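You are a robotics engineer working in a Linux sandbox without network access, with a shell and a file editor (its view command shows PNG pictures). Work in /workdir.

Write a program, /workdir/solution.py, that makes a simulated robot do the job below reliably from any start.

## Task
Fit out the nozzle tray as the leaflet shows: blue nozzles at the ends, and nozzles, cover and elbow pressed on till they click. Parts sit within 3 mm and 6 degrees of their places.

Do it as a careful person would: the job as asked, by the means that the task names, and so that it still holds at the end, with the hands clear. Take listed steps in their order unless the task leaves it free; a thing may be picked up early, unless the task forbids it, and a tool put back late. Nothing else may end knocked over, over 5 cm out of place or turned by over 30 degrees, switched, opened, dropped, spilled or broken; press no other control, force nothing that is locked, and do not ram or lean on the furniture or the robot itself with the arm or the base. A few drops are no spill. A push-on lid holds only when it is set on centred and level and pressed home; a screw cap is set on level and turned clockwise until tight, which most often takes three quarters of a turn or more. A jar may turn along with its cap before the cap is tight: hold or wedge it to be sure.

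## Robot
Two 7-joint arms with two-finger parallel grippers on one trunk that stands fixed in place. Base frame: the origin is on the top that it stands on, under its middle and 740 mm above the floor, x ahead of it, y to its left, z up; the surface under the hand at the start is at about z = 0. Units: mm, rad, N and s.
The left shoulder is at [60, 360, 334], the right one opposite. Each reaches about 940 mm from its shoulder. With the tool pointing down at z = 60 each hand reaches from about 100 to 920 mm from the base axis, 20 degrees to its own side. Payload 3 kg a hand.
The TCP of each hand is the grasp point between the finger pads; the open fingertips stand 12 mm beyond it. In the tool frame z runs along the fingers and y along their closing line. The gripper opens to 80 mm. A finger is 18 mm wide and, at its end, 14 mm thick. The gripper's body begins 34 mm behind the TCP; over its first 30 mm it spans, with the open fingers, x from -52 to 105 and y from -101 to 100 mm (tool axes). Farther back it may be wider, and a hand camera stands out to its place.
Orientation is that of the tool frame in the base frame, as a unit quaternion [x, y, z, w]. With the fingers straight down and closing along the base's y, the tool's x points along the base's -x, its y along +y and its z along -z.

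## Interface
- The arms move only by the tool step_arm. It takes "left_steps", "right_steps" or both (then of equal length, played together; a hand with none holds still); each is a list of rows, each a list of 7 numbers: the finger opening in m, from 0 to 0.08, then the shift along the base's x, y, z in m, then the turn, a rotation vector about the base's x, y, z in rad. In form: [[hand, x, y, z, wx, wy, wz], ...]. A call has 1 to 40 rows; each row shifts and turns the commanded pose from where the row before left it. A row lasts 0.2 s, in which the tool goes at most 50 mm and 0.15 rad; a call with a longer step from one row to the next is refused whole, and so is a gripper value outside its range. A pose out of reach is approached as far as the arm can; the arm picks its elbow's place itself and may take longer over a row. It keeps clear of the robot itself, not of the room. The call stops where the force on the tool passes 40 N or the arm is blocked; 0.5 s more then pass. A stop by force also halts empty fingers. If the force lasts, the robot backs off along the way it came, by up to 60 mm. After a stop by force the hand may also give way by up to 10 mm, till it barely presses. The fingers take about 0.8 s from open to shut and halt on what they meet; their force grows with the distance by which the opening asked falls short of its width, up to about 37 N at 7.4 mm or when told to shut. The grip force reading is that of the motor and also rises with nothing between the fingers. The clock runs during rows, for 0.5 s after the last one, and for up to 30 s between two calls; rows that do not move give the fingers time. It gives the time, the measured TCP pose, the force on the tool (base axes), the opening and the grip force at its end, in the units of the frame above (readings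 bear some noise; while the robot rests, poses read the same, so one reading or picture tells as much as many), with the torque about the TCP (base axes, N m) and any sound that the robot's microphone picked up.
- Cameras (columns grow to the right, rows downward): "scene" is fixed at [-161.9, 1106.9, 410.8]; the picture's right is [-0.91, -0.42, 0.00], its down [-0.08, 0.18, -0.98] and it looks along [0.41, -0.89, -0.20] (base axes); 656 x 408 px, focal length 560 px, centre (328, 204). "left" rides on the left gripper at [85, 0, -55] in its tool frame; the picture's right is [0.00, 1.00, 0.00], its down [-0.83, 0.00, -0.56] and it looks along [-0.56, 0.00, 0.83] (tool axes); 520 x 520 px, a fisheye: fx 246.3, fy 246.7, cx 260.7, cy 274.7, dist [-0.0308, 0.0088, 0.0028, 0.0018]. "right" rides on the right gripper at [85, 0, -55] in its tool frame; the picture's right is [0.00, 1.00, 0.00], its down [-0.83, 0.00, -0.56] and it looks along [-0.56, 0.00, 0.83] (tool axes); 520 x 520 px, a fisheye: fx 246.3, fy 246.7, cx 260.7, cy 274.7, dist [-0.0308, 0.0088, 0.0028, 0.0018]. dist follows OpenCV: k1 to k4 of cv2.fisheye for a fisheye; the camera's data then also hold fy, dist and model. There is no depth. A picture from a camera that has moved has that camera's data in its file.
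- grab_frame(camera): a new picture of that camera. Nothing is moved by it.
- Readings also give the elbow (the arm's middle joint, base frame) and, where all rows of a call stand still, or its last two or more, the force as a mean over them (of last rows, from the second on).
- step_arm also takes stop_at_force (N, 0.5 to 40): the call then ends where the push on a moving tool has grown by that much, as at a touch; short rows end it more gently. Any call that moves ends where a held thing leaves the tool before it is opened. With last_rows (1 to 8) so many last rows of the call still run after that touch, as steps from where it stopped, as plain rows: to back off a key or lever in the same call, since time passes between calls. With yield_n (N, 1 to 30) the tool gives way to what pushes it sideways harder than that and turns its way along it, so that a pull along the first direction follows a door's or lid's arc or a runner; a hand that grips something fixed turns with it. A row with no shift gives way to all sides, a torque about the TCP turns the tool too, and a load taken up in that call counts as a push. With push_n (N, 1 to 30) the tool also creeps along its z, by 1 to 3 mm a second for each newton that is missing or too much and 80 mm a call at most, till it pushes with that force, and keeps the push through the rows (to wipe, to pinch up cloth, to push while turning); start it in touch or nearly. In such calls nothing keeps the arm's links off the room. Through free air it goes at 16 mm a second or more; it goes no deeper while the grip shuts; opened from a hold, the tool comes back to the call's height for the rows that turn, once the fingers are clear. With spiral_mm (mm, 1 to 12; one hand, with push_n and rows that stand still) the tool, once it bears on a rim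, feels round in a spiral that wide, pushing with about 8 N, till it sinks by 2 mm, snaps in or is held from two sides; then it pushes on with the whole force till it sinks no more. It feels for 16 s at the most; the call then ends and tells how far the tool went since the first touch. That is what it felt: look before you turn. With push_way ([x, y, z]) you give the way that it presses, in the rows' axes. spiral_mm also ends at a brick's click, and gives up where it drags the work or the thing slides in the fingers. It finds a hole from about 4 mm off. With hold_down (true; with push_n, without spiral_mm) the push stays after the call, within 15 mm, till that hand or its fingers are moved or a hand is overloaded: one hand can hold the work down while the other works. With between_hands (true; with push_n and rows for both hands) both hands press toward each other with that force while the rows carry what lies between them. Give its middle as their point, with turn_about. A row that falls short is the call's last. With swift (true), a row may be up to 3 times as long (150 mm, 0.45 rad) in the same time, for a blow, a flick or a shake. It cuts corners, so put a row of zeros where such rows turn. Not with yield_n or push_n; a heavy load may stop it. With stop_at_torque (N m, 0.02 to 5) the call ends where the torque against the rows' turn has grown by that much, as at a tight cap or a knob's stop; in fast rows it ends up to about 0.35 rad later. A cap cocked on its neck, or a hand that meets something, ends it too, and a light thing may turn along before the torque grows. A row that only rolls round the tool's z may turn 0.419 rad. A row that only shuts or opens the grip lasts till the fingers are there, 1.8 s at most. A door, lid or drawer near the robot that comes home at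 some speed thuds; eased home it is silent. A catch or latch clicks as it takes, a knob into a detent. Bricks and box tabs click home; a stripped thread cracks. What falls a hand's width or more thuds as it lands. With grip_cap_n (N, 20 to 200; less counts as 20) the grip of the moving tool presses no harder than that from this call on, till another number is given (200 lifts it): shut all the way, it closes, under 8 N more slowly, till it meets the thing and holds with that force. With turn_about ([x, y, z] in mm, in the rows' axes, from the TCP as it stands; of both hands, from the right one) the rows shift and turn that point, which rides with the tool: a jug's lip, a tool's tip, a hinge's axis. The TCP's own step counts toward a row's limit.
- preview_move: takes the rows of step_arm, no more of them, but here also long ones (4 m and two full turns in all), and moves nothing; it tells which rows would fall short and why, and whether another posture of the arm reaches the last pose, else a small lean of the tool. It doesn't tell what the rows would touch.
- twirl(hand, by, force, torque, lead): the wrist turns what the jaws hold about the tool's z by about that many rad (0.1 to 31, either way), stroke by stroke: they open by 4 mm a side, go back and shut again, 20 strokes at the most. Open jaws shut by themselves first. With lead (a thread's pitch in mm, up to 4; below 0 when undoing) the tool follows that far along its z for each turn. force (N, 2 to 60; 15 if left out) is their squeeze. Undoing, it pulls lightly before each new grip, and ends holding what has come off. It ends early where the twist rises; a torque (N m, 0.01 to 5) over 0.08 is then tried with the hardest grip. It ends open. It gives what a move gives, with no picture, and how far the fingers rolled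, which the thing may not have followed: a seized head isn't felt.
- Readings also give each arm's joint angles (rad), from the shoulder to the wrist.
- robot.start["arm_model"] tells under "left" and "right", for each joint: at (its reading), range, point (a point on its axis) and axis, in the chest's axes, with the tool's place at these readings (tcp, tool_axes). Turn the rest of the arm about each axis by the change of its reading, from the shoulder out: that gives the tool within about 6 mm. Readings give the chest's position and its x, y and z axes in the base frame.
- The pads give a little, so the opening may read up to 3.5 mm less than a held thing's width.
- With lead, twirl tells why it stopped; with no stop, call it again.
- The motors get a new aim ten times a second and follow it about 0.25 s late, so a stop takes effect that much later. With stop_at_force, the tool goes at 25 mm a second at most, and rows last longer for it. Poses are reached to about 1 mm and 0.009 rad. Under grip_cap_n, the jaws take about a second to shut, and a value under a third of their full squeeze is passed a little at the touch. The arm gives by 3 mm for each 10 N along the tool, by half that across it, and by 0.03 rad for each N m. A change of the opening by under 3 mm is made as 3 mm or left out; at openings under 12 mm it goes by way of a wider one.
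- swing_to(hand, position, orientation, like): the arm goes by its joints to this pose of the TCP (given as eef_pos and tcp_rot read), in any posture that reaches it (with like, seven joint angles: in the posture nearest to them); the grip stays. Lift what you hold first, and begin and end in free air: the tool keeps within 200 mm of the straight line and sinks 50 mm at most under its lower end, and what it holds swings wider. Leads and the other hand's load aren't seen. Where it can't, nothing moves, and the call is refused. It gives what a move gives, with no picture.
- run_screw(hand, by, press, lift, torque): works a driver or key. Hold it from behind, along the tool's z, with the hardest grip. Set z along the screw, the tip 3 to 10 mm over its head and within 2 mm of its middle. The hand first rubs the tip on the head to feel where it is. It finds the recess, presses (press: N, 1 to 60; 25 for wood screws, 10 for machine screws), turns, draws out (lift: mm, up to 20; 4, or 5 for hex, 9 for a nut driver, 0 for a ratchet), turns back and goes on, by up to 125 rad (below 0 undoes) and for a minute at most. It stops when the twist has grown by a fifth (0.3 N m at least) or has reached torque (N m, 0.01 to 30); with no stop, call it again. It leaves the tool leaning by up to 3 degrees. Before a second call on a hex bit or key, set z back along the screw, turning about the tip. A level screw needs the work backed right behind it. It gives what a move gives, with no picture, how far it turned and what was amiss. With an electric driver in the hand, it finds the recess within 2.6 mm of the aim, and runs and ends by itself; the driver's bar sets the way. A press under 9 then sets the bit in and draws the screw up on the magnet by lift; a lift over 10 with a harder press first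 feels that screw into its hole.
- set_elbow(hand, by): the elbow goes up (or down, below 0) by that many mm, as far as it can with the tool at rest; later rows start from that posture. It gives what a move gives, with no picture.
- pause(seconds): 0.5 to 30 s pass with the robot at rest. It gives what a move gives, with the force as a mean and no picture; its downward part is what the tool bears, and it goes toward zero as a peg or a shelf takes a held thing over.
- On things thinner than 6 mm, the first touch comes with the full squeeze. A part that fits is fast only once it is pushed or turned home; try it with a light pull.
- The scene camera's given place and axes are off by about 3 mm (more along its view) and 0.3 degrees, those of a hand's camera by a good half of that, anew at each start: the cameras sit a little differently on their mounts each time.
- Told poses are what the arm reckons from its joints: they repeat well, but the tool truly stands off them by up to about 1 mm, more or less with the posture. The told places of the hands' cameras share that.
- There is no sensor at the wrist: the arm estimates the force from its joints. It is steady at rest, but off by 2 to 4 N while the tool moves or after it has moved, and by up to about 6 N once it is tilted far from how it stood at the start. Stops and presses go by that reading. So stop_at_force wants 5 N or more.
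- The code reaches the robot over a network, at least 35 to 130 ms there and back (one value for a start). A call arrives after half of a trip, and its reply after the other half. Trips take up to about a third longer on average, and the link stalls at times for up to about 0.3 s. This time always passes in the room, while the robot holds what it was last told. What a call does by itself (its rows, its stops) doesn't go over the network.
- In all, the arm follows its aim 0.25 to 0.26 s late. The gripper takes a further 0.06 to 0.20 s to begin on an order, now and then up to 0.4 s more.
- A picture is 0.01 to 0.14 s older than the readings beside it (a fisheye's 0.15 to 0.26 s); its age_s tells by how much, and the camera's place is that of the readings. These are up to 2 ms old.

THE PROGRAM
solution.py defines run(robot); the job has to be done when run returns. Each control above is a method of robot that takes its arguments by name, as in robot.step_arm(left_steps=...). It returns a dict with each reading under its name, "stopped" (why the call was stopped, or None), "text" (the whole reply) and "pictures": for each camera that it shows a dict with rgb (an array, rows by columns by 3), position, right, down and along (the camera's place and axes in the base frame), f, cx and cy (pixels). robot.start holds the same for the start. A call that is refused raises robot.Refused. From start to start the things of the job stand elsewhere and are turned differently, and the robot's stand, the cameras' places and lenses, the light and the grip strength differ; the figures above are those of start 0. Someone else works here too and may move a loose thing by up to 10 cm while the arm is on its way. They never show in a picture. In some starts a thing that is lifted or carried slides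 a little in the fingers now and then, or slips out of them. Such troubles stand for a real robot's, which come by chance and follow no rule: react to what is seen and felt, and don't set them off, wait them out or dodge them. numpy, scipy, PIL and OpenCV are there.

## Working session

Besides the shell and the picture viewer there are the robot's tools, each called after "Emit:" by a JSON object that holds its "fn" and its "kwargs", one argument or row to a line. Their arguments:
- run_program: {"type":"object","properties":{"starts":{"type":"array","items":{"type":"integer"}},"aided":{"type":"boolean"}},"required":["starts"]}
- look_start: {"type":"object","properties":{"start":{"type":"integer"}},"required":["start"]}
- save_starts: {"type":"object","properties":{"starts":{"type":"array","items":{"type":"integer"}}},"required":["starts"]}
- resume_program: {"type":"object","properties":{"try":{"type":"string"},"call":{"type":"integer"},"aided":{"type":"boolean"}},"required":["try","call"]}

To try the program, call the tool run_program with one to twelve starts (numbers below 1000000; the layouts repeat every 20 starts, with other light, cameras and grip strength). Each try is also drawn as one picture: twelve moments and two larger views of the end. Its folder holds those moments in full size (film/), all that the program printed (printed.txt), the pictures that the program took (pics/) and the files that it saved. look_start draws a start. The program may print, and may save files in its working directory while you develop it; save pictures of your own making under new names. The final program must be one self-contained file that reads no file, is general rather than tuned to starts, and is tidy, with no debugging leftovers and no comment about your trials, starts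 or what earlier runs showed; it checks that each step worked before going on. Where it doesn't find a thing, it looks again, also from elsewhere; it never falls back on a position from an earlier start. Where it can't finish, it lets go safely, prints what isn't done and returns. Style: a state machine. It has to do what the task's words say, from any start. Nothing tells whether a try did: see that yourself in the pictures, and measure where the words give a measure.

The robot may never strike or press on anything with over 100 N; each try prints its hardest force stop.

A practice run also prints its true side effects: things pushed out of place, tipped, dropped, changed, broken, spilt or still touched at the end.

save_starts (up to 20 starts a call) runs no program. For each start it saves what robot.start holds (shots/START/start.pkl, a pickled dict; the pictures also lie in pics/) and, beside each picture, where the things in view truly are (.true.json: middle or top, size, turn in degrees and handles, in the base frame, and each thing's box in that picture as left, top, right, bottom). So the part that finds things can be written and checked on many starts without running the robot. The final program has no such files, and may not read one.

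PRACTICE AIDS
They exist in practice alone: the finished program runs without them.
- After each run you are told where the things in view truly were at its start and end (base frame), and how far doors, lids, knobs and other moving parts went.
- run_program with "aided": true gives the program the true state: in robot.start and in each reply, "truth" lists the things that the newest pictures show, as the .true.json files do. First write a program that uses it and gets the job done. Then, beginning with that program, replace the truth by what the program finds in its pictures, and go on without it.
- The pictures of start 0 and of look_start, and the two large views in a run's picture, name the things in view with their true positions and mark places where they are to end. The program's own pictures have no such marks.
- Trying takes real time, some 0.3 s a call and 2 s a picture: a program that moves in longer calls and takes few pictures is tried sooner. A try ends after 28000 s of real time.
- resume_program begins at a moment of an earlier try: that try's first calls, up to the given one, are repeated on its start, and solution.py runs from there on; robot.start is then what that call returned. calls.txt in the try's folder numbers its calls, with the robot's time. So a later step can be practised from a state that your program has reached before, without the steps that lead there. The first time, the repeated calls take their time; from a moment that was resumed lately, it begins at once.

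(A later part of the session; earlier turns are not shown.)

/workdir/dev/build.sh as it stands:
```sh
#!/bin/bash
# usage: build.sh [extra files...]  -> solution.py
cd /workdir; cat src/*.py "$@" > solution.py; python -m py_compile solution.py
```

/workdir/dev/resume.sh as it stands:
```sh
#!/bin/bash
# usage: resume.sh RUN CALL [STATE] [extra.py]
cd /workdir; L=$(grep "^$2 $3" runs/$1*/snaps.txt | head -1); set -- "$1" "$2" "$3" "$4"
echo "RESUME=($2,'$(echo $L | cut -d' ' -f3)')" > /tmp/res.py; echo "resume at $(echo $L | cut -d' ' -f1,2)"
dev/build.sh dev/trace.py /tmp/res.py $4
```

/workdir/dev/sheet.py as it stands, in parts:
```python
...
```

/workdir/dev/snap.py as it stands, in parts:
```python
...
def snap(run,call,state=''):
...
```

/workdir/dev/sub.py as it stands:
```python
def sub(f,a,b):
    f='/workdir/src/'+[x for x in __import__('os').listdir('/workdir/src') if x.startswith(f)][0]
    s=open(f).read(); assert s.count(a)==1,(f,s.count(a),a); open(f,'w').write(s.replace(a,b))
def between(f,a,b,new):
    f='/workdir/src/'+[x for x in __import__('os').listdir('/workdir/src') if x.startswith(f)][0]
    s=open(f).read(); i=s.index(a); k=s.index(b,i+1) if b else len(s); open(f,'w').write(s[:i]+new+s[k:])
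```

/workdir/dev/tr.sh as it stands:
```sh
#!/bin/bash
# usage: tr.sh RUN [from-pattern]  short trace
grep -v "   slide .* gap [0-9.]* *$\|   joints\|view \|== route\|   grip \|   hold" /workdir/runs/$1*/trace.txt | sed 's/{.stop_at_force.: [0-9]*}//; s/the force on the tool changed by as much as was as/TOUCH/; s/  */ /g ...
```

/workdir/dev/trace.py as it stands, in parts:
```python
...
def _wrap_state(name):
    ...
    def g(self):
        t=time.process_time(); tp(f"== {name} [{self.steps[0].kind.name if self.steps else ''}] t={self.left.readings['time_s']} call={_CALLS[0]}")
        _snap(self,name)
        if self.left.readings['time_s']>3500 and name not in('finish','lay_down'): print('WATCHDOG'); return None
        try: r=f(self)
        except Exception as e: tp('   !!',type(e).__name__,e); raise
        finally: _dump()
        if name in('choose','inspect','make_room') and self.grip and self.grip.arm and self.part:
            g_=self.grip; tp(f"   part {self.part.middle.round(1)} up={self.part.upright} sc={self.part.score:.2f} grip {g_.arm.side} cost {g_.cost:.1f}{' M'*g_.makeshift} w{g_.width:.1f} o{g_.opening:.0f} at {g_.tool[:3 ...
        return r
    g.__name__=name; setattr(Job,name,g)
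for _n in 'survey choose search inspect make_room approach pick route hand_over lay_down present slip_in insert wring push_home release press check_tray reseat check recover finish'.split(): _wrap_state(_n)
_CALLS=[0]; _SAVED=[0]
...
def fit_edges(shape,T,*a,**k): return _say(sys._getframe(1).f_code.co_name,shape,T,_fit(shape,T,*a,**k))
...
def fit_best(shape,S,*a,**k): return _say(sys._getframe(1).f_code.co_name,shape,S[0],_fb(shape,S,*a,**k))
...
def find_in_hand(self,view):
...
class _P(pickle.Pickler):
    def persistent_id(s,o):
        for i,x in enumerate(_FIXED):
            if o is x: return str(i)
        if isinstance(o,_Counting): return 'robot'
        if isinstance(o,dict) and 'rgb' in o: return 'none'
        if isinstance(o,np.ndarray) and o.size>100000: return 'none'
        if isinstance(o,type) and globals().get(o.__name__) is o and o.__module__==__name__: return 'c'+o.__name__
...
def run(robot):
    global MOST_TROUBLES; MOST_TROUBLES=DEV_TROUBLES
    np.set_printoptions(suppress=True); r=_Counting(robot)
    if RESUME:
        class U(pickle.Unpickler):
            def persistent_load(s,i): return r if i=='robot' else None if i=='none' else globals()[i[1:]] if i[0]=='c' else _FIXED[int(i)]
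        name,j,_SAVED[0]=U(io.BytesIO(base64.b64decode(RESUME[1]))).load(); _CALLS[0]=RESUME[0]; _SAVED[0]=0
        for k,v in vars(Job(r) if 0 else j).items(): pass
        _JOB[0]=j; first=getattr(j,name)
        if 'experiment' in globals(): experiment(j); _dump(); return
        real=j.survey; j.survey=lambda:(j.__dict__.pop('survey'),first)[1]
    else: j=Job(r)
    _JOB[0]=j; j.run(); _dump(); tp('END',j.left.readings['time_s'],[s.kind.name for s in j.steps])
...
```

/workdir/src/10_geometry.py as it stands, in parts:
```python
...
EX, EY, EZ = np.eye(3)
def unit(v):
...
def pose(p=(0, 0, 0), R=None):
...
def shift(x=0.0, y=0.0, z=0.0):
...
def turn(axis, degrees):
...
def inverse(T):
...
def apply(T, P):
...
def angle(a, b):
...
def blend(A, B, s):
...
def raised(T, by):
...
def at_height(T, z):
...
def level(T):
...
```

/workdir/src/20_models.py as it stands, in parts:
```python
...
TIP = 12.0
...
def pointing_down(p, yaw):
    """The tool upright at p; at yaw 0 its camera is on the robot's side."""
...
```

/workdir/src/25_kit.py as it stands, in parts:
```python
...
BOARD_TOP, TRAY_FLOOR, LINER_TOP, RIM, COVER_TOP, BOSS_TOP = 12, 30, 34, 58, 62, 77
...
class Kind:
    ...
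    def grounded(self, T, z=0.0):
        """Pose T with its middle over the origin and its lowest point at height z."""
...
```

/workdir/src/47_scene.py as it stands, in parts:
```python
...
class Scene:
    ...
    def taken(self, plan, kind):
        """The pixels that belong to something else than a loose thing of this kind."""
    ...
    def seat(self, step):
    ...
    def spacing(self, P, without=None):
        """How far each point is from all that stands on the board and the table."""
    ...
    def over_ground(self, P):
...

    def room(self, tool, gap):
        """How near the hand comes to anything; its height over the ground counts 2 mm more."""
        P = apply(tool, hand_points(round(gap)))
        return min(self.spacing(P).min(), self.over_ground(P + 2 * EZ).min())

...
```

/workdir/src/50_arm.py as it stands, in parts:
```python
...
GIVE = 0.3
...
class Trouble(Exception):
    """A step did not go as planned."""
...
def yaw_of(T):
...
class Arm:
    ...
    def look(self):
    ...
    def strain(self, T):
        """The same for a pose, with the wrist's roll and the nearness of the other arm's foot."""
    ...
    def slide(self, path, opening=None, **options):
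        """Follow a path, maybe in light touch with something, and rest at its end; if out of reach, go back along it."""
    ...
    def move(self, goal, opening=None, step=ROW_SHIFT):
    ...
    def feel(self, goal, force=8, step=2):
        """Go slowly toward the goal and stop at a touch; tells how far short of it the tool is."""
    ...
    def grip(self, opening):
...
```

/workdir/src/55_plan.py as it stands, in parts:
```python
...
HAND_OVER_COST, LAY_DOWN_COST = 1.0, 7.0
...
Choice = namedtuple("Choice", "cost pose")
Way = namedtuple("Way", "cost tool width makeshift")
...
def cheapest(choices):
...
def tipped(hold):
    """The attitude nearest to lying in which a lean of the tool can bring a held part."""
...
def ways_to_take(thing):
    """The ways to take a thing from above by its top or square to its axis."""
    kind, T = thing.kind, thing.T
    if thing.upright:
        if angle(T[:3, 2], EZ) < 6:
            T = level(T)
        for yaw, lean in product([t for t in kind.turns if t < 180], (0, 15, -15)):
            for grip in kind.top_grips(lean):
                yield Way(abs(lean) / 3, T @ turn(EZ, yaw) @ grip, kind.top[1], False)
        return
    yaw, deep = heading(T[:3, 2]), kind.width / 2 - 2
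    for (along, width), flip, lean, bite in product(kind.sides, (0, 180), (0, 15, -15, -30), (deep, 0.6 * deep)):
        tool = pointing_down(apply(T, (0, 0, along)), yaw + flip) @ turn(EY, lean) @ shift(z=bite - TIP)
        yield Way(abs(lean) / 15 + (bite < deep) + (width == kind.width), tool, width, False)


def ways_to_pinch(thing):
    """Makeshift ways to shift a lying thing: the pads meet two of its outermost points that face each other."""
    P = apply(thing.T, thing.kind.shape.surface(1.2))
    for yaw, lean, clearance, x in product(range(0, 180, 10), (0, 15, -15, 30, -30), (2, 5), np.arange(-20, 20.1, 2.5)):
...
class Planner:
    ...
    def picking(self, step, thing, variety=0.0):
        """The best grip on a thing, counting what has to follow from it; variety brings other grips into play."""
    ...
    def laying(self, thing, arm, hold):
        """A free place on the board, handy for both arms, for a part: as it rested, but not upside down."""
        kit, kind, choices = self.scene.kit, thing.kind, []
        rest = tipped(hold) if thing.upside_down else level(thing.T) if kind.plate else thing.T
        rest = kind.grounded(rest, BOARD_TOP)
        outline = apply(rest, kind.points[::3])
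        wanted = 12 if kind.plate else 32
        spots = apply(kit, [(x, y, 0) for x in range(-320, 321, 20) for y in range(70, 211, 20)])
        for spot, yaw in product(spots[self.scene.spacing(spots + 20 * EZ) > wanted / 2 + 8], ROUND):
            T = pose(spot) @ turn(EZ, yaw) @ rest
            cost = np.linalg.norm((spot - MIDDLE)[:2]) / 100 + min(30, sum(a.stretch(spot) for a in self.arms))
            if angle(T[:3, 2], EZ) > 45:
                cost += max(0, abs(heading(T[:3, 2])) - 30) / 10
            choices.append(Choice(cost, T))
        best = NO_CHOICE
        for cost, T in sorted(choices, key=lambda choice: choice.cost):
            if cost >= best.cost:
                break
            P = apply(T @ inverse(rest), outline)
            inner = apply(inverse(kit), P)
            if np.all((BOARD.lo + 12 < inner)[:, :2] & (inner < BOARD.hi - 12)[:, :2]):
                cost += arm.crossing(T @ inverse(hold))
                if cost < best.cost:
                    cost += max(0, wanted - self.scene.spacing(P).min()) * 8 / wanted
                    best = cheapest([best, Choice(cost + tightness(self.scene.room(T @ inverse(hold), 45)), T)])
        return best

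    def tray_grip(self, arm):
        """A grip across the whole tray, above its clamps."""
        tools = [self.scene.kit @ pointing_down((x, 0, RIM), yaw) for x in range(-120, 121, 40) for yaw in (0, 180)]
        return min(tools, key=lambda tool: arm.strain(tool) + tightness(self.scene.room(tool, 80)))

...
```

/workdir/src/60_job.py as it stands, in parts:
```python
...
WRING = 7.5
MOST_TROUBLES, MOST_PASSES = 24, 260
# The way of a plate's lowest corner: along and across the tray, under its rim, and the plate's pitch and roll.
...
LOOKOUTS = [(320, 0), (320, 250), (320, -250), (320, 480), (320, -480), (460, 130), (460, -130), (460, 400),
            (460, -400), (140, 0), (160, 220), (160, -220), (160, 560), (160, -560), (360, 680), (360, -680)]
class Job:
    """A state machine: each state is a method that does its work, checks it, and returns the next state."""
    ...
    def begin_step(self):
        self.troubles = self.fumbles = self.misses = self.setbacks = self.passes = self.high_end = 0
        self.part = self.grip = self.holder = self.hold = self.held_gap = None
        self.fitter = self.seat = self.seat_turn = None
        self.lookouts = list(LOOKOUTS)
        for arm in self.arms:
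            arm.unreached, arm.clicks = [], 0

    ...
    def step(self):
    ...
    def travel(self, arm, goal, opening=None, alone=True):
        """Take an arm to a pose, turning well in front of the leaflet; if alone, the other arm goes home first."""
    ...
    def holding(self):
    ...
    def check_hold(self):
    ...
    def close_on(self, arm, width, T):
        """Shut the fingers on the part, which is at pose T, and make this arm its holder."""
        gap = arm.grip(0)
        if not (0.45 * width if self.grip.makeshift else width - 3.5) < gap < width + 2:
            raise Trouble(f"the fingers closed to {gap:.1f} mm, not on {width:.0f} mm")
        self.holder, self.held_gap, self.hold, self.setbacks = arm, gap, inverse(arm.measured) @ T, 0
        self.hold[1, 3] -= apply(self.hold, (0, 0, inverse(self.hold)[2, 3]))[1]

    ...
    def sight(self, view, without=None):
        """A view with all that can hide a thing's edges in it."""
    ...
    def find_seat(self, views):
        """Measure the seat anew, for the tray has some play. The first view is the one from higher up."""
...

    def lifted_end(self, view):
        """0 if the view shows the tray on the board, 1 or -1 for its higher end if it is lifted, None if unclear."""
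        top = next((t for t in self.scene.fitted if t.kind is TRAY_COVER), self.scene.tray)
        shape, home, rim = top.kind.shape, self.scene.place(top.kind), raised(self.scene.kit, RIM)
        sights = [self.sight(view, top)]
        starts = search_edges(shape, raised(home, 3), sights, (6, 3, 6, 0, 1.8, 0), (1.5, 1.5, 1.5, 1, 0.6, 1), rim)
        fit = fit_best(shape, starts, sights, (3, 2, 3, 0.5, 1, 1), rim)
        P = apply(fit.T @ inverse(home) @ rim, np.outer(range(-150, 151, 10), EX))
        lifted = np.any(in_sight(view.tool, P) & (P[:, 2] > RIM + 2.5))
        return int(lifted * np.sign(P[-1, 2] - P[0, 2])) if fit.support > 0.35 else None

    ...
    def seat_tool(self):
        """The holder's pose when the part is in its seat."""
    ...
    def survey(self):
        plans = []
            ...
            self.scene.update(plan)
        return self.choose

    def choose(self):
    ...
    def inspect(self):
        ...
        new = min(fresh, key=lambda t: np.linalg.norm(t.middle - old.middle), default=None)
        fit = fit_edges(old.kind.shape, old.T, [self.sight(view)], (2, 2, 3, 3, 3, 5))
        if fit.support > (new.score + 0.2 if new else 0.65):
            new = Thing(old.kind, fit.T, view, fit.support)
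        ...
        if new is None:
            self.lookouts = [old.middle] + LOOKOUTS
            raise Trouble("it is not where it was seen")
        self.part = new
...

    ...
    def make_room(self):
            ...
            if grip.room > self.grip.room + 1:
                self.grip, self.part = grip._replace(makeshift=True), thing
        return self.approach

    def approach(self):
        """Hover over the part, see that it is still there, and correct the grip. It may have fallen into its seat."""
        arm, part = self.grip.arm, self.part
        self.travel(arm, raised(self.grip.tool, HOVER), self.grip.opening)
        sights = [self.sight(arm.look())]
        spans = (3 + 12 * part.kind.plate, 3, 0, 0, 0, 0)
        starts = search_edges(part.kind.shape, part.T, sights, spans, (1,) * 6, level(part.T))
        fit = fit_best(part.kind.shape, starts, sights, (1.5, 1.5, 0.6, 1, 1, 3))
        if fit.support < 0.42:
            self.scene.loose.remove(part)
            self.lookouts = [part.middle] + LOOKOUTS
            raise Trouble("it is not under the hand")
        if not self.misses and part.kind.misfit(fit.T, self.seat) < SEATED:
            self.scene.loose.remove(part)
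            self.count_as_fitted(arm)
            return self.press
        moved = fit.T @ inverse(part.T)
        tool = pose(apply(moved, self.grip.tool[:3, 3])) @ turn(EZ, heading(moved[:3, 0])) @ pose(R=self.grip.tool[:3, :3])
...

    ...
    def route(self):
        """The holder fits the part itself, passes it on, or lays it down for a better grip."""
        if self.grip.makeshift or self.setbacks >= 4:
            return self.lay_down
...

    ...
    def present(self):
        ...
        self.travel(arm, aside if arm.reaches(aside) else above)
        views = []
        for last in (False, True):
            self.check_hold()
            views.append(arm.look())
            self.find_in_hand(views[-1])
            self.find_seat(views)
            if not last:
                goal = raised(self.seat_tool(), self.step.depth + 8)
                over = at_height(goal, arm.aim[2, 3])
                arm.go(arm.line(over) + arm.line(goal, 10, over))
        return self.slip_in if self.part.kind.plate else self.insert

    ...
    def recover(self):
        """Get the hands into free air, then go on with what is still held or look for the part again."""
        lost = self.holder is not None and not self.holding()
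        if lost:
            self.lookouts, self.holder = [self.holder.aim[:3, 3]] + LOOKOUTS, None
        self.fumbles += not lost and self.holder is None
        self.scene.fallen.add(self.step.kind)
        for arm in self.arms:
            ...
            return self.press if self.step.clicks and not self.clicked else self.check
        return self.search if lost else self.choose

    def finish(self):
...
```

```bash
cd /workdir; rm -rf /tmp/src_bak4; cp -r src /tmp/src_bak4; cat > /tmp/ed.py <<'EOF'
from sub import *
sub('55_','''        rest = tipped(hold) if thing.upside_down else level(thing.T) if kind.plate else thing.T
        rest = kind.grounded(rest, BOARD_TOP)
''','''        rest = level(thing.T) if kind.plate else thing.T
        if thing.upside_down or angle((rest @ inverse(hold))[:3, 2], -EZ) > 35:
            rest = tipped(hold)
        rest = kind.grounded(rest, BOARD_TOP)
''')
sub('55_','for a part: as it rested, but not upside down."""','for a part: as it rested, or else on its side."""')
sub('60_','MOST_TROUBLES, MOST_PASSES = 24, 260','MOST_SETBACKS, MOST_TROUBLES, MOST_PASSES = 4, 24, 260')
sub('60_','self.fitter = self.seat = self.seat_turn = None','self.fitter = self.seat = self.seat_turn = self.clue = None')
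sub('60_','''        if not (0.45 * width if self.grip.makeshift else width - 3.5) < gap < width + 2:
''','''        least, most = (0.45 * width, width + 2) if self.grip.makeshift else (width - 3.5, width + 0.8)
        if not least < gap < most:
''')
sub('60_','''            return None
        things = [t for t in self.scene.loose if t.kind is self.step.kind]
''','''            return None
        if self.clue is not None:
            self.lookouts, self.clue = [self.clue] + LOOKOUTS, None
            return self.search
        things = [t for t in self.scene.loose if t.kind is self.step.kind]
''')
sub('60_','''        fit = fit_edges(old.kind.shape, old.T, [self.sight(view)], (2, 2, 3, 3, 3, 5))
''','''        starts = [pose(nearer * unit(old.view.eye - old.middle)) @ old.T for nearer in (0, -5, 5, -10, 10)]
        fit = fit_best(old.kind.shape, starts, [self.sight(view)], (2, 2, 3, 3, 3, 5), reaches=(5, 3, 2, 1.5))
''')
sub('60_','''            self.lookouts = [old.middle] + LOOKOUTS
''','''            self.clue = old.middle
''')
sub('60_','''            self.lookouts = [part.middle] + LOOKOUTS
''','''            self.clue = part.middle
''')
sub('60_','self.setbacks >= 4','self.setbacks >= MOST_SETBACKS')
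between('60_','''        views = []
        for last in (False, True):''','''        return self.slip_in if''','''        views = []
        self.measure(views)
        goal = raised(self.seat_tool(), self.step.depth + 8)
        arm.move(at_height(goal, arm.aim[2, 3]))
        if arm.feel(goal, step=5):
            self.clue, self.setbacks = self.seat[:3, 3], MOST_SETBACKS
            raise Trouble("something stands in its way")
        self.measure(views)
''')
sub('60_','''    def lifted_end(self, view):''','''    def measure(self, views):
        """Add the holder's view to the views, and find the part in the hand and its seat in them."""
        self.check_hold()
        views.append(self.holder.look())
        self.find_in_hand(views[-1])
        self.find_seat(views)

    def lifted_end(self, view):''')
sub('60_','''        lost = self.holder is not None and not self.holding()
        if lost:
            self.lookouts, self.holder = [self.holder.aim[:3, 3]] + LOOKOUTS, None
        self.fumbles += not lost and self.holder is None
''','''        self.fumbles += self.holder is None
        if self.holder and not self.holding():
            self.clue, self.holder = self.holder.aim[:3, 3], None
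''')
sub('60_','        return self.search if lost else self.choose\n','        return self.choose\n')
EOF
cd dev; PYTHONPATH=. python /tmp/ed.py; cat lib.py | head -30; cat views.py; dev/tr.sh 2>/dev/null; cd ..; dev/tr.sh 054_start39 | tail -60 | cut -c1-170
```

```text
import glob,pickle,json,os,sys
_ns=globals()
for _f in sorted(glob.glob('/workdir/src/*.py')):
    exec(compile(open(_f).read(),_f,'exec'),_ns)
from vis import load,save,bright
from sheet import *
def getviews(run):
    f=open(glob.glob(f'/workdir/runs/{run}*/views.pkl')[-1],'rb'); L=[]
    while True:
        try: e=pickle.load(f)
        except EOFError: return L
        L.append(e)
def mk(e):
    v=View(e['pic'],e['gap'])
    if e['mount'] is not None: v.set_mount(e['mount'])
    return v
def rect(v,T,w,h,s,gam=.5):
    a,b=np.meshgrid((np.arange(int(w*s))-w*s/2)/s,-(np.arange(int(h*s))-h*s/2)/s)
    P=apply(T,np.stack([a,b,0*a],-1)); return (255*np.clip(v.sample(v.project(P))*.8,0,1)**gam).astype(np.uint8)
KINDS={k.name:k for k in PARTS}
def overlay(e,v=None):
    v=v or mk(e); im=cv2.resize(show(v),None,fx=2,fy=2,interpolation=cv2.INTER_CUBIC)
    def dr(shape,T,c):
        P,_=visible_outline(shape,T,v)
        for u in v.project(apply(T,P)): cv2.circle(im,tuple(int(round(2*a+.5)) for a in u),0,c,-1)
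    for n,T,_ in e['loose'] or []: dr(KINDS[n].shape,T,(0,255,0))
    if e['hold'] is not None: dr(KINDS[e['part'][0]].shape,v.tool@e['hold'],(255,0,255))
    return im
if __name__=='__main__':
    L=getviews(sys.argv[1]); ims=[]
    for i in map(int,sys.argv[2:]):
        im=show(mk(L[i])); cv2.putText(im,f"{i} {L[i]['side']} {L[i]['label']}",(5,15),0,.5,(255,255,0),1); ims.append(im[:440])
    sheet(ims,min(3,len(ims)))
 part [248.7 -231.3 42.2] up=False sc=0.76 grip left cost 23.4 w8.0 o20 at [265.4 -235. 47.9] yaw -13 lean 15 room -1.5 cpu 0.0
== approach [white nozzle] t=685.6 call=283
 fit approach drip sup 0.79 at [251.8 -232.2 42.3] d [-0.4 -0.2 0.1] ERR [0.9 -0.6 0.3] tilt 90.0/88 yaw -102.6/-112.0
== pick [white nozzle] t=699.1 call=285
 feel left at [265. -235.7 71.5] goal [265. -235.2 48.1] F [0.1, 0.5, 1.0] gap 20.0 TOUCH 
 !! Trouble the fingers met something 23 mm early
== recover [white nozzle] t=702.2 call=287
== choose [white nozzle] t=704.9 call=289
 part [248.3 -231.5 42.3] up=False sc=0.76 grip left cost 23.2 w8.0 o20 at [265. -235.2 48.1] yaw 167 lean 15 room -1.5 cpu 6.6
== inspect [white nozzle] t=704.9 call=289
 fit inspect drip sup 0.90 at [252. -232.2 41.5] d [0.2 0. -0.7] ERR [1.1 -0.5 -0.3] tilt 86.4/88 yaw -103.2/-112.0
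 part [248.7 -231.4 42.2] up=False sc=0.76 grip left cost 23.4 w8.0 o20 at [265.4 -235.2 47.4] yaw -13 lean 15 room -1.5 cpu 5.6
== make_room [white nozzle] t=718.9 call=291
 part [248.7 -231.4 42.2] up=False sc=0.76 grip left cost 23.4 w8.0 o20 at [265.4 -235.2 47.4] yaw -13 lean 15 room -1.5 cpu 0.0
== approach [white nozzle] t=718.9 call=291
 fit approach drip sup 0.83 at [251.9 -232.3 41.9] d [-0.3 -0.2 -0.2] ERR [0.9 -0.7 -0. ] tilt 87.7/88 yaw -102.8/-112.0
== pick [white nozzle] t=731.8 call=293
 feel left at [265.2 -236. 71.5] goal [265.1 -235.4 47.2] F [1.4, 0.7, 2.3] gap 19.7 TOUCH 
 !! Trouble the fingers met something 24 mm early
== recover [white nozzle] t=734.8 call=295
== choose [white nozzle] t=737.5 call=297
 part [248.4 -231.5 42. ] up=False sc=0.76 grip left cost 23.2 w8.0 o20 at [265.1 -235.4 47.2] yaw 167 lean 15 room -1.5 cpu 6.4
== inspect [white nozzle] t=737.5 call=297
 fit inspect drip sup 0.90 at [251.7 -232. 41.5] d [-0.2 0.3 -0.4] ERR [0.8 -0.3 -0.3] tilt 86.6/88 yaw -103.1/-112.0
 part [248.3 -231.2 42.2] up=False sc=0.78 grip left cost 24.7 w8.0 o20 at [265.6 -235.1 49.8] yaw -13 lean 15 room -1.5 cpu 5.4
== make_room [white nozzle] t=751.4 call=299
 part [248.3 -231.2 42.2] up=False sc=0.78 grip left cost 24.7 w8.0 o20 at [265.6 -235.1 49.8] yaw -13 lean 15 room -1.5 cpu 0.0
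== approach [white nozzle] t=751.4 call=299
 fit approach drip sup 0.83 at [251.5 -232.3 42.1] d [-0.3 -0.3 0. ] ERR [0.5 -0.6 0.3] tilt 87.7/88 yaw -102.8/-112.0
== pick [white nozzle] t=764.2 call=301
 feel left at [263.9 -235.6 71.5] goal [265.3 -235.4 49.8] F [0.6, 0.1, -0.1] gap 19.7 TOUCH 
 !! Trouble the fingers met something 22 mm early
== recover [white nozzle] t=767.3 call=303
== choose [white nozzle] t=770.3 call=305
 part [248. -231.5 42.3] up=False sc=0.78 grip left cost 23.2 w8.0 o20 at [264.7 -235.3 47.5] yaw 167 lean 15 room -1.5 cpu 11.8
== inspect [white nozzle] t=770.3 call=305
 fit inspect drip sup 0.87 at [251.7 -232. 41.2] d [0.3 0.2 -0.9] ERR [0.8 -0.4 -0.6] tilt 86.3/88 yaw -103.1/-112.0
 part [248.5 -231.2 42.1] up=False sc=0.75 grip left cost 25.0 M w32.2 o44 at [250. -228.5 50.2] yaw -120 lean 15 room -1.5 cpu 6.3
== make_room [white nozzle] t=789.5 call=307
 part [248.5 -231.2 42.1] up=False sc=0.75 grip left cost 25.0 M w32.2 o44 at [250. -228.5 50.2] yaw -120 lean 15 room -1.5 cpu 0.0
== approach [white nozzle] t=789.5 call=307
 fit approach drip sup 0.69 at [252.6 -231.8 42. ] d [0.7 0.2 -0.1] ERR [1.7 -0.1 0. ] tilt 88.5/88 yaw -102.5/-112.0
== pick [white nozzle] t=800.5 call=309
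 feel left at [251.1 -228.6 71.7] goal [250.7 -228.3 50.1] F [-1.0, -0.6, 0.0] gap 43.8 TOUCH 
 !! Trouble the fingers met something 22 mm early
== recover [white nozzle] t=803.6 call=311
== choose [white nozzle] t=806.4 call=313
 part [249.1 -231. 42.1] up=False sc=0.75 grip left cost 23.2 w8.0 o20 at [265.9 -234.7 47.5] yaw 167 lean 15 room -1.5 cpu 7.2
== inspect [white nozzle] t=806.4 call=313
 fit inspect drip sup 0.87 at [251.1 -231.8 41.8] d [-1.5 -0. -0.2] ERR [0.2 -0.1 -0. ] tilt 85.4/88 yaw -103.1/-112.0
 part [248.2 -231. 42.3] up=False sc=0.78 grip left cost 24.5 w8.0 o20 at [264.9 -234.8 48. ] yaw 167 lean 15 room -1.5 cpu 6.8
== make_room [white nozzle] t=818.2 call=315
 part [248.2 -231. 42.3] up=False sc=0.78 grip left cost 24.5 w8.0 o20 at [264.9 -234.8 48. ] yaw 167 lean 15 room -1.5 cpu 0.0
== approach [white nozzle] t=818.2 call=315
 fit approach drip sup 0.91 at [254.3 -232.6 42.1] d [0.7 -0.4 -0.2] ERR [3.4 -1. 0.1] tilt 89.0/88 yaw -103.1/-112.0
== pick [white nozzle] t=827.9 call=317
 feel left at [268.1 -236.3 71.5] goal [267.6 -235.7 47.6] F [0.5, 0.0, 1.9] gap 19.7 TOUCH 
 !! Trouble the fingers met something 24 mm early
== finish [white nozzle] t=831.0 call=319
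END 839.0 ['white nozzle', 'white nozzle', 'blue nozzle', 'blue nozzle', 'cone', 'cover', 'elbow']
```

```bash
cd /workdir; dev/tr.sh 054_start35 | tail -42 | cut -c1-170; cd dev; python views.py 054_start35 133; cp ../v/a.png ../v/b.png; python views.py 054_start39 62; python - <<'EOF'
import cv2,numpy as np
a=cv2.imread('/workdir/v/a.png');b=cv2.imread('/workdir/v/b.png');cv2.imwrite('/workdir/v/a.png',np.hstack([b,a]))
EOF
```

```text
 !! Trouble the fingers met something 22 mm early
== recover [cone] t=1592.5 call=693
== choose [cone] t=1595.4 call=695
 part [233.7 -126.5 48.4] up=False sc=0.81 grip left cost 18.2 M w25.5 o37 at [235.4 -129. 47.9] yaw -90 lean 0 room 0.6 cpu 12.0
== inspect [cone] t=1595.4 call=695
 fit inspect cone sup 0.75 at [245.3 -123.7 47.7] d [1.7 -0.5 -0.1] ERR [-1.1 0.9 -0.3] tilt 90.1/90 yaw -71.8/108.0
 part [235.4 -127. 47.7] up=False sc=0.82 grip left cost 23.8 M w25.4 o37 at [237.1 -132. 47.7] yaw -90 lean 0 room -1.1 cpu 14.5
== make_room [cone] t=1610.0 call=697
 part [235.4 -127. 47.7] up=False sc=0.82 grip left cost 23.8 M w25.4 o37 at [237.1 -132. 47.7] yaw -90 lean 0 room -1.1 cpu 0.0
== approach [cone] t=1610.0 call=697
 fit approach cone sup 0.71 at [246.1 -123.2 48. ] d [-0.3 0.1 0.3] ERR [-0.3 1.2 -0.2] tilt 91.2/90 yaw -71.0/108.0
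== pick [cone] t=1626.6 call=699
 feel left at [238.5 -131.4 69.8] goal [237.9 -131.6 47.7] F [-0.6, -0.3, 1.2] gap 38.0 TOUCH 
 !! Trouble the fingers met something 22 mm early
== recover [cone] t=1629.8 call=701
== choose [cone] t=1632.6 call=703
 part [236.1 -126.6 47.8] up=False sc=0.82 grip left cost 22.5 M w32.2 o44 at [233.9 -125. 47.7] yaw 170 lean 0 room -1.3 cpu 12.3
== inspect [cone] t=1632.6 call=703
 fit inspect cone sup 0.75 at [246.2 -123.9 49.3] d [0.1 -0.7 1.3] ERR [-0.3 0.8 1.1] tilt 91.3/90 yaw -72.3/108.0
 part [236.1 -127.1 48.7] up=False sc=0.84 grip left cost 23.3 M w32.2 o44 at [233.8 -125.5 51.6] yaw -10 lean 0 room -1.3 cpu 12.9
== make_room [cone] t=1648.7 call=705
 part [236.1 -127.1 48.7] up=False sc=0.84 grip left cost 23.3 M w32.2 o44 at [233.8 -125.5 51.6] yaw -10 lean 0 room -1.3 cpu 0.0
== approach [cone] t=1648.7 call=705
 fit approach cone sup 0.98 at [246. -123.3 48.3] d [-0.2 0.5 -0.7] ERR [-0.5 1.3 0.1] tilt 91.0/90 yaw -72.0/108.0
== pick [cone] t=1667.6 call=707
 feel left at [233.7 -125.4 69.9] goal [233.7 -125. 51. ] F [-0.1, -1.4, 1.0] gap 43.9 TOUCH 
 !! Trouble the fingers met something 19 mm early
== recover [cone] t=1671.0 call=709
== choose [cone] t=1673.8 call=711
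 part [235.9 -126.6 48.1] up=False sc=0.84 grip left cost 23.0 M w32.2 o44 at [233.7 -125. 48. ] yaw 170 lean 0 room -1.4 cpu 12.2
== inspect [cone] t=1673.8 call=711
 fit inspect cone sup 0.75 at [246.4 -124.1 49.6] d [0.4 -0.8 1.3] ERR [-0.1 0.7 1.4] tilt 91.2/90 yaw -72.7/108.0
 part [235.5 -127.4 48.6] up=False sc=0.79 grip left cost 23.7 M w31.6 o44 at [235.5 -126.6 47.8] yaw -180 lean 0 room -1.4 cpu 12.2
== make_room [cone] t=1691.9 call=713
 part [235.5 -127.4 48.6] up=False sc=0.79 grip left cost 23.7 M w31.6 o44 at [235.5 -126.6 47.8] yaw -180 lean 0 room -1.4 cpu 0.0
== approach [cone] t=1691.9 call=713
 fit approach cone sup 0.76 at [245.7 -123.8 47.4] d [0.3 0.3 -0.4] ERR [-0.6 0.6 0. ] tilt 86.7/90 yaw -70.8/108.0
== pick [cone] t=1705.8 call=715
 feel left at [235.9 -127.4 64. ] goal [235.8 -126.4 47.2] F [0.6, -1.6, 0.3] gap 44.2 TOUCH 
 !! Trouble the fingers met something 17 mm early
== finish [cone] t=1709.4 call=717
END 1716.8 ['cone', 'cover', 'elbow']
```

View /workdir/v/a.png

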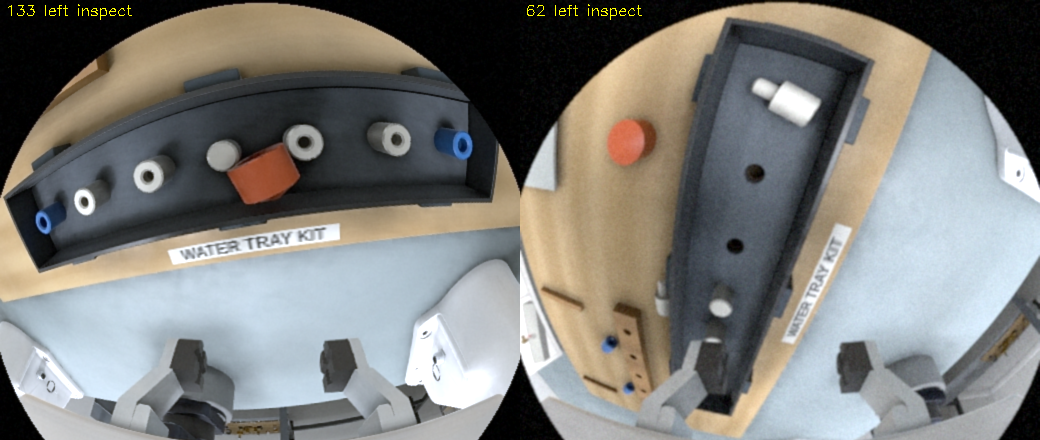

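```bash
cd /workdir; cat > /tmp/ed.py <<'EOF'
from sub import *
sub('55_','''        yield Way(abs(lean) / 15 + (bite < deep) + (width == kind.width), tool, width, False)
''','''        yield Way(abs(lean) / 15 + (bite < deep) + (width == kind.width), tool, width, False)
    for (along, width), flip, high in product(kind.sides, (0, 180), (0.12, 0.24)):
        tool = pointing_down(apply(T, (0, 0, along)) + (high * width + TIP) * EZ, yaw + flip)
        if width == kind.width:
            yield Way(LAY_DOWN_COST + 2 + 15 * high, tool, width - 8 * high, True)
''')
sub('55_','''"""The ways to take a thing from above by its top or square to its axis."""''','''"""The ways to take a thing from above by its top or square to its axis; at a pinch, above that axis."""''')
sub('55_','''    def tray_grip(self, arm):''','''    def raking(self, thing, arm):
        """Where to set the shut fingertips on a thing, and where to drag them so that it can be taken."""
        scene, P = self.scene, apply(thing.T, thing.kind.points)
        top = P[P[:, 2] > P[:, 2].max() - 1].mean(0)
        ways = [way for way in ways_to_take(thing) if way.cost <= 1]
        tools = [pointing_down(top + (TIP + 2) * EZ, yaw) @ shift(x) for yaw, x in product(range(0, 360, 30), (0, 5))]
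        choices = []
        for yaw, length in product(range(0, 360, 30), (8, 16)):
            drag = pose(length * turn(EZ, yaw)[:3, 0])
            if min(scene.spacing(P + 2 * EZ + s * drag[:3, 3], thing).min() for s in (0.3, 0.6, 1)) > -1:
                room = max(scene.room(drag @ way.tool, way.width + 12, thing) for way in ways)
                for tool in tools:
                    cost = arm.strain(tool) / 3 + 3 * max(0, 1.5 - min(scene.room(T, 0) for T in (tool, drag @ tool)))
                    choices.append(Choice(cost - min(room, 5), (tool, drag)))
        return cheapest(choices)

    def tray_grip(self, arm):''')
sub('47_','''    def room(self, tool, gap):''','''    def room(self, tool, gap, without=None):''')
sub('47_','''min(self.spacing(P).min(), self.over_ground(P + 2 * EZ).min())''','''min(self.spacing(P, without).min(), self.over_ground(P + 2 * EZ).min())''')
EOF
cd dev; PYTHONPATH=. python /tmp/ed.py; cat > /tmp/t.py <<'EOF'
from snap import *
import time
np.set_printoptions(suppress=True,precision=1)
for run,calls in (('054_start35',(697,705,713)),('054_start39',(291,307))):
  for c in calls:
    j=snap(run,c,'make_room'); t=time.process_time()
    g=j.planner.picking(j.step,j.part); print(run,c,g.arm.side,round(g.cost,1),g.makeshift,g.width,g.tool[:3,3],yaw_of(g.tool),'room',g.room,time.process_time()-t)
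    t=time.process_time(); r=j.planner.raking(j.part,g.arm); print('  rake',r.cost,r.pose and (r.pose[0][:3,3],yaw_of(r.pose[0]),r.pose[1][:3,3]),time.process_time()-t)
EOF
PYTHONPATH=. python /tmp/t.py
```

```text
Traceback (most recent call last):
  File "/tmp/t.py", line 1, in <module>
    from snap import *
  File "/workdir/dev/snap.py", line 1, in <module>
    from lib import *
  File "/workdir/dev/lib.py", line 4, in <module>
    exec(compile(open(_f).read(),_f,'exec'),_ns)
    ~~~~^^^^^^^^^^^^^^^^^^^^^^^^^^^^^^^^^^^^^^^^
  File "/workdir/src/10_geometry.py", line 6, in <module>
    import cv2
ModuleNotFoundError: No module named 'cv2'
```

```bash
cd /workdir/dev; cp /tmp/t.py z3.py; python z3.py
```

```text
054_start35 697 left 14.8 True 26.08 [ 245.4 -123.7   66.4] -161.652489001818 room 2.8003766286413843 11.84470295
  rake 3.564002099325026 (array([ 236.9, -126.5,   75.2]), np.float64(-120.00000000024006), array([0., 8., 0.])) 0.6963002740000004
054_start35 705 left 12.7 True 26.08 [ 246.1 -123.8   67.7] -162.24481421615147 room 4.041275816891115 9.487660594
  rake 3.522703213707339 (array([ 238.5, -126.3,   76.5]), np.float64(-120.00000000024006), array([-4. ,  6.9,  0. ])) 0.4262825509999999
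054_start35 713 left 14.8 True 26.08 [ 245.4 -124.1   66.5] -161.71878196258004 room 2.8088593445581544 11.103497930999996
  rake 3.311481408509228 (array([ 234.6, -127.7,   76.4]), np.float64(-120.00000000024006), array([0., 8., 0.])) 0.6310683680000011
054_start39 291 left 23.1 False 8 [ 265.4 -235.2   47.4] 167.0316594397581 room -1.4624341017410245 4.7426349769999945
  rake -3.6212129665442756 (array([ 247.3, -227.6,   64.1]), np.float64(-150.00000000021), array([-8. , 13.9,  0. ])) 6.870145949000005
054_start39 307 left 23.1 False 8 [ 265.2 -235.    47.6] 167.19004093157315 room -1.4810862851342108 4.842865621999998
  rake -3.892897363413227 (array([ 247.7, -227.5,   64. ]), np.float64(-150.00000000021), array([-8. , 13.9,  0. ])) 6.115461394999997
```

```bash
cd /workdir; cat > /tmp/ed.py <<'EOF'
from sub import *
sub('55_','''    def raking(self, thing, arm):
        """Where to set the shut fingertips on a thing, and where to drag them so that it can be taken."""''','''    def raking(self, thing, arm, room):
        """Where to set the shut fingertips on a thing, and how to drag them so that it gains room for a grip."""''')
between('55_','''                room = max(scene.room(drag @ way.tool''','''        return cheapest(choices)''','''                gain = min(5, max(scene.room(drag @ way.tool, way.width + 12, thing) for way in ways)) - room
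                for tool in tools if gain > 1 else []:
                    if min(scene.room(T, 0) for T in (tool, drag @ tool)) > 0.5:
                        choices.append(Choice(arm.strain(tool) / 3 + self.chance.random() - gain, (tool, drag)))
''')
sub('60_','self.troubles = self.fumbles = self.misses','self.troubles = self.fumbles = self.rakes = self.misses')
sub('60_','''                self.grip, self.part = grip._replace(makeshift=True), thing
        return self.approach
''','''                self.grip, self.part = grip._replace(makeshift=True), thing
        cornered = self.grip.room < 0.5 * (1 + self.fumbles) and not self.part.kind.plate
        return self.rake if cornered and self.rakes < 2 + self.fumbles else self.approach

    def rake(self):
        """Drag a part that the fingers cannot get round out of its corner, pressing lightly on its top."""
        arm = self.grip.arm
        choice = self.planner.raking(self.part, arm, self.grip.room)
        if choice.pose is None:
            return self.approach
        tool, drag = choice.pose
        self.travel(arm, raised(tool, 15), 0)
        if arm.feel(raised(tool, -5), step=1.5):
            arm.slide([raised(arm.aim, -6 * GIVE)])
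            arm.feel(drag @ arm.aim, force=14)
            self.part.T = blend(pose(), drag, 0.7) @ self.part.T
        arm.move(raised(arm.aim, 30), step=10)
        self.rakes += 1
        return self.inspect
''')
EOF
cd dev; PYTHONPATH=. python /tmp/ed.py; sed -i "s/make_room approach/make_room rake approach/" trace.py
python - <<'EOF'
s=open('trace.py').read()
s=s.replace("        for k,v in vars(Job(r) if 0 else j).items(): pass\n","        for k,v in dict(clue=None,rakes=0).items(): j.__dict__.setdefault(k,v)\n        j.troubles=0\n")
open('trace.py','w').write(s)
EOF
sed -i 's/raking(j.part,g.arm)/raking(j.part,g.arm,g.room)/' z3.py; python z3.py; cd ..; dev/tr.sh 054_start39 | grep -n "INJECT\|^== \(inspect\|search\)" | tail -12; head -3 runs/054_start39/calls.txt
```

```text
054_start35 697 left 14.8 True 26.08 [ 245.4 -123.7   66.4] -161.652489001818 room 2.8003766286413843 11.998655472000001
  rake inf None 0.19155506099999897
054_start35 705 left 12.7 True 26.08 [ 246.1 -123.8   67.7] -162.24481421615147 room 4.041275816891115 9.635915889
  rake inf None 0.15350049799999965
054_start35 713 left 14.8 True 26.08 [ 245.4 -124.1   66.5] -161.71878196258004 room 2.8088593445581544 11.844415830000003
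  rake inf None 0.18133744800000073
054_start39 291 left 23.1 False 8 [ 265.4 -235.2   47.4] 167.0316594397581 room -1.4624341017410245 4.617142337000004
  rake -4.989433232596152 (array([ 248. , -230.1,   64.1]), np.float64(179.99999999981998), array([-8. , 13.9,  0. ])) 2.0562343100000007
054_start39 307 left 23.1 False 8 [ 265.2 -235.    47.6] 167.19004093157315 room -1.4810862851342108 4.178984112000002
  rake -5.108222325588079 (array([ 247.7, -232.5,   64. ]), np.float64(149.99999999985), array([-8. , 13.9,  0. ])) 2.3249741359999945
190:== inspect [white nozzle] t=441.4 call=208
202:== inspect [white nozzle] t=481.9 call=222
215: INJECT drop white nozzle [281. -122. 132.]
218:== search [white nozzle] t=536.1 call=250
222:== inspect [white nozzle] t=549.0 call=255
235:== inspect [white nozzle] t=594.3 call=265
248:== inspect [white nozzle] t=629.4 call=273
261:== inspect [white nozzle] t=668.7 call=281
274:== inspect [white nozzle] t=704.9 call=289
287:== inspect [white nozzle] t=737.5 call=297
300:== inspect [white nozzle] t=770.3 call=305
313:== inspect [white nozzle] t=806.4 call=313
1 2.8 s step_arm
2 4.4 s step_arm
3 4.5 s grab_frame
```

```bash
cd /workdir; dev/resume.sh 054_start39 255 inspect
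```

```text
resume at 255 inspect
```

Emit:
{"fn": "resume_program", "kwargs": {
  "try": "054_start39",
  "call": 255,
  "aided": true
}}

```text
start 39: the program crashed; ended at 562 s after 4 calls; force stops 0; side effects: none; picture: runs/055_start39/film.png
truly, at the start (base frame, mm): tray liner middle [440.0, 80.0, 30.0], turned -90.0 degrees; splash cone middle [332.0, -193.0, 23.0], turned -156.0 degrees; white drip nozzle middle [347.0, 240.0, 20.0], turned -74.0 degrees; white drip nozzle middle [340.0, 112.0, 28.0], turned -90.0 degrees; blue drip nozzle middle [374.0, 137.0, 20.0], turned 60.0 degrees; white drip nozzle middle [388.0, 76.0, 20.0], turned -19.0 degrees; white drip nozzle middle [359.0, -79.0, 20.0], turned -41.0 degrees; blue drip nozzle middle [380.0, 28.0, 20.0], turned 55.0 degrees; tray cover middle [440.0, -300.0, 25.0], turned -90.0 degrees; feed elbow middle [384.0, -352.0, 20.0], turned -85.0 degrees; tray leaflet middle [614.0, -61.0, 133.0], turned -90.0 degrees; tray kit board middle [335.0, -110.0, 16.0], turned -90.0 degrees; nozzle tray middle [250.0, -110.0, 35.0], turned -90.0 degrees
truly, at the end (base frame, mm): tray liner middle [250.0, -110.0, 40.0], turned 90.0 degrees; splash cone middle [332.0, -193.0, 23.0], turned -156.0 degrees; white drip nozzle middle [248.0, -231.0, 42.0], turned -112.0 degrees; white drip nozzle middle [250.0, -75.0, 37.0], turned -170.0 degrees; blue drip nozzle middle [372.0, 138.0, 20.0], turned 149.0 degrees; white drip nozzle middle [290.0, -79.0, 20.0], turned 6.0 degrees; white drip nozzle middle [250.0, -30.0, 37.0], turned 111.0 degrees; blue drip nozzle middle [378.0, 29.0, 20.0], turned 145.0 degrees; tray cover middle [440.0, -300.0, 25.0], turned -90.0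 degrees; feed elbow middle [384.0, -352.0, 20.0], turned -85.0 degrees; nozzle tray middle [250.0, -110.0, 35.0], turned -90.0 degrees; tray kit board middle [335.0, -110.0, 16.0], turned -90.0 degrees; tray leaflet middle [614.0, -61.0, 133.0], turned -90.0 degrees
Traceback (most recent call last):
  File "solution.py", line 2064, in run
    _JOB[0]=j; j.run(); _dump(); tp('END',j.left.readings['time_s'],[s.kind.name for s in j.steps])
               ~~~~~^^
  File "solution.py", line 1427, in run
    state = state()
  File "solution.py", line 1980, in g
    try: r=f(self)
           ~^^^^^^
  File "solution.py", line 1644, in inspect
    self.scene.update(Plan(view))
    ~~~~~~~~~~~~~~~~~^^^^^^^^^^^^
  File "solution.py", line 921, in update
    better = all(new.merit > t.merit - (0 if t.view is view else 0.1) for t in same)
  File "solution.py", line 921, in <genexpr>
    better = all(new.merit > t.merit - (0 if t.view is view else 0.1) for t in same)
                             ^^^^^^^
  File "solution.py", line 696, in merit
    return self.score - np.linalg.norm(self.view.eye - self.middle) / 1000
                                       ^^^^^^^^^^^^^
AttributeError: 'View' object has no attribute 'eye'
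```

```bash
cd /workdir; sed -i "s/if isinstance(o,dict) and 'rgb' in o: return 'none'/if isinstance(o,dict) and 'rgb' in o and 'position' in o: return 'none'/; s/^    if RESUME:/    if RESUME:\n        View.eye=np.array([250.,-150.,250.])/" dev/trace.py; dev/resume.sh 054_start39 255 inspect
```

```text
resume at 255 inspect
```

Emit:
{"fn": "resume_program", "kwargs": {
  "try": "054_start39",
  "call": 255,
  "aided": true
}}

```text
start 39: the program ran to its end; ended at 1324 s after 395 calls; force stops 0; side effects: none; picture: runs/056_start39/film.png
truly, at the start (base frame, mm): tray liner middle [440.0, 80.0, 30.0], turned -90.0 degrees; splash cone middle [332.0, -193.0, 23.0], turned -156.0 degrees; white drip nozzle middle [347.0, 240.0, 20.0], turned -74.0 degrees; white drip nozzle middle [340.0, 112.0, 28.0], turned -90.0 degrees; blue drip nozzle middle [374.0, 137.0, 20.0], turned 60.0 degrees; white drip nozzle middle [388.0, 76.0, 20.0], turned -19.0 degrees; white drip nozzle middle [359.0, -79.0, 20.0], turned -41.0 degrees; blue drip nozzle middle [380.0, 28.0, 20.0], turned 55.0 degrees; tray cover middle [440.0, -300.0, 25.0], turned -90.0 degrees; feed elbow middle [384.0, -352.0, 20.0], turned -85.0 degrees; tray leaflet middle [614.0, -61.0, 133.0], turned -90.0 degrees; tray kit board middle [335.0, -110.0, 16.0], turned -90.0 degrees; nozzle tray middle [250.0, -110.0, 35.0], turned -90.0 degrees
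truly, at the end (base frame, mm): tray cover middle [250.0, -110.0, 65.0], turned -90.0 degrees; feed elbow middle [250.0, -120.0, 83.0], turned -90.0 degrees
white nozzle: the fingers met something 24 mm early
The tray is fitted out.
```

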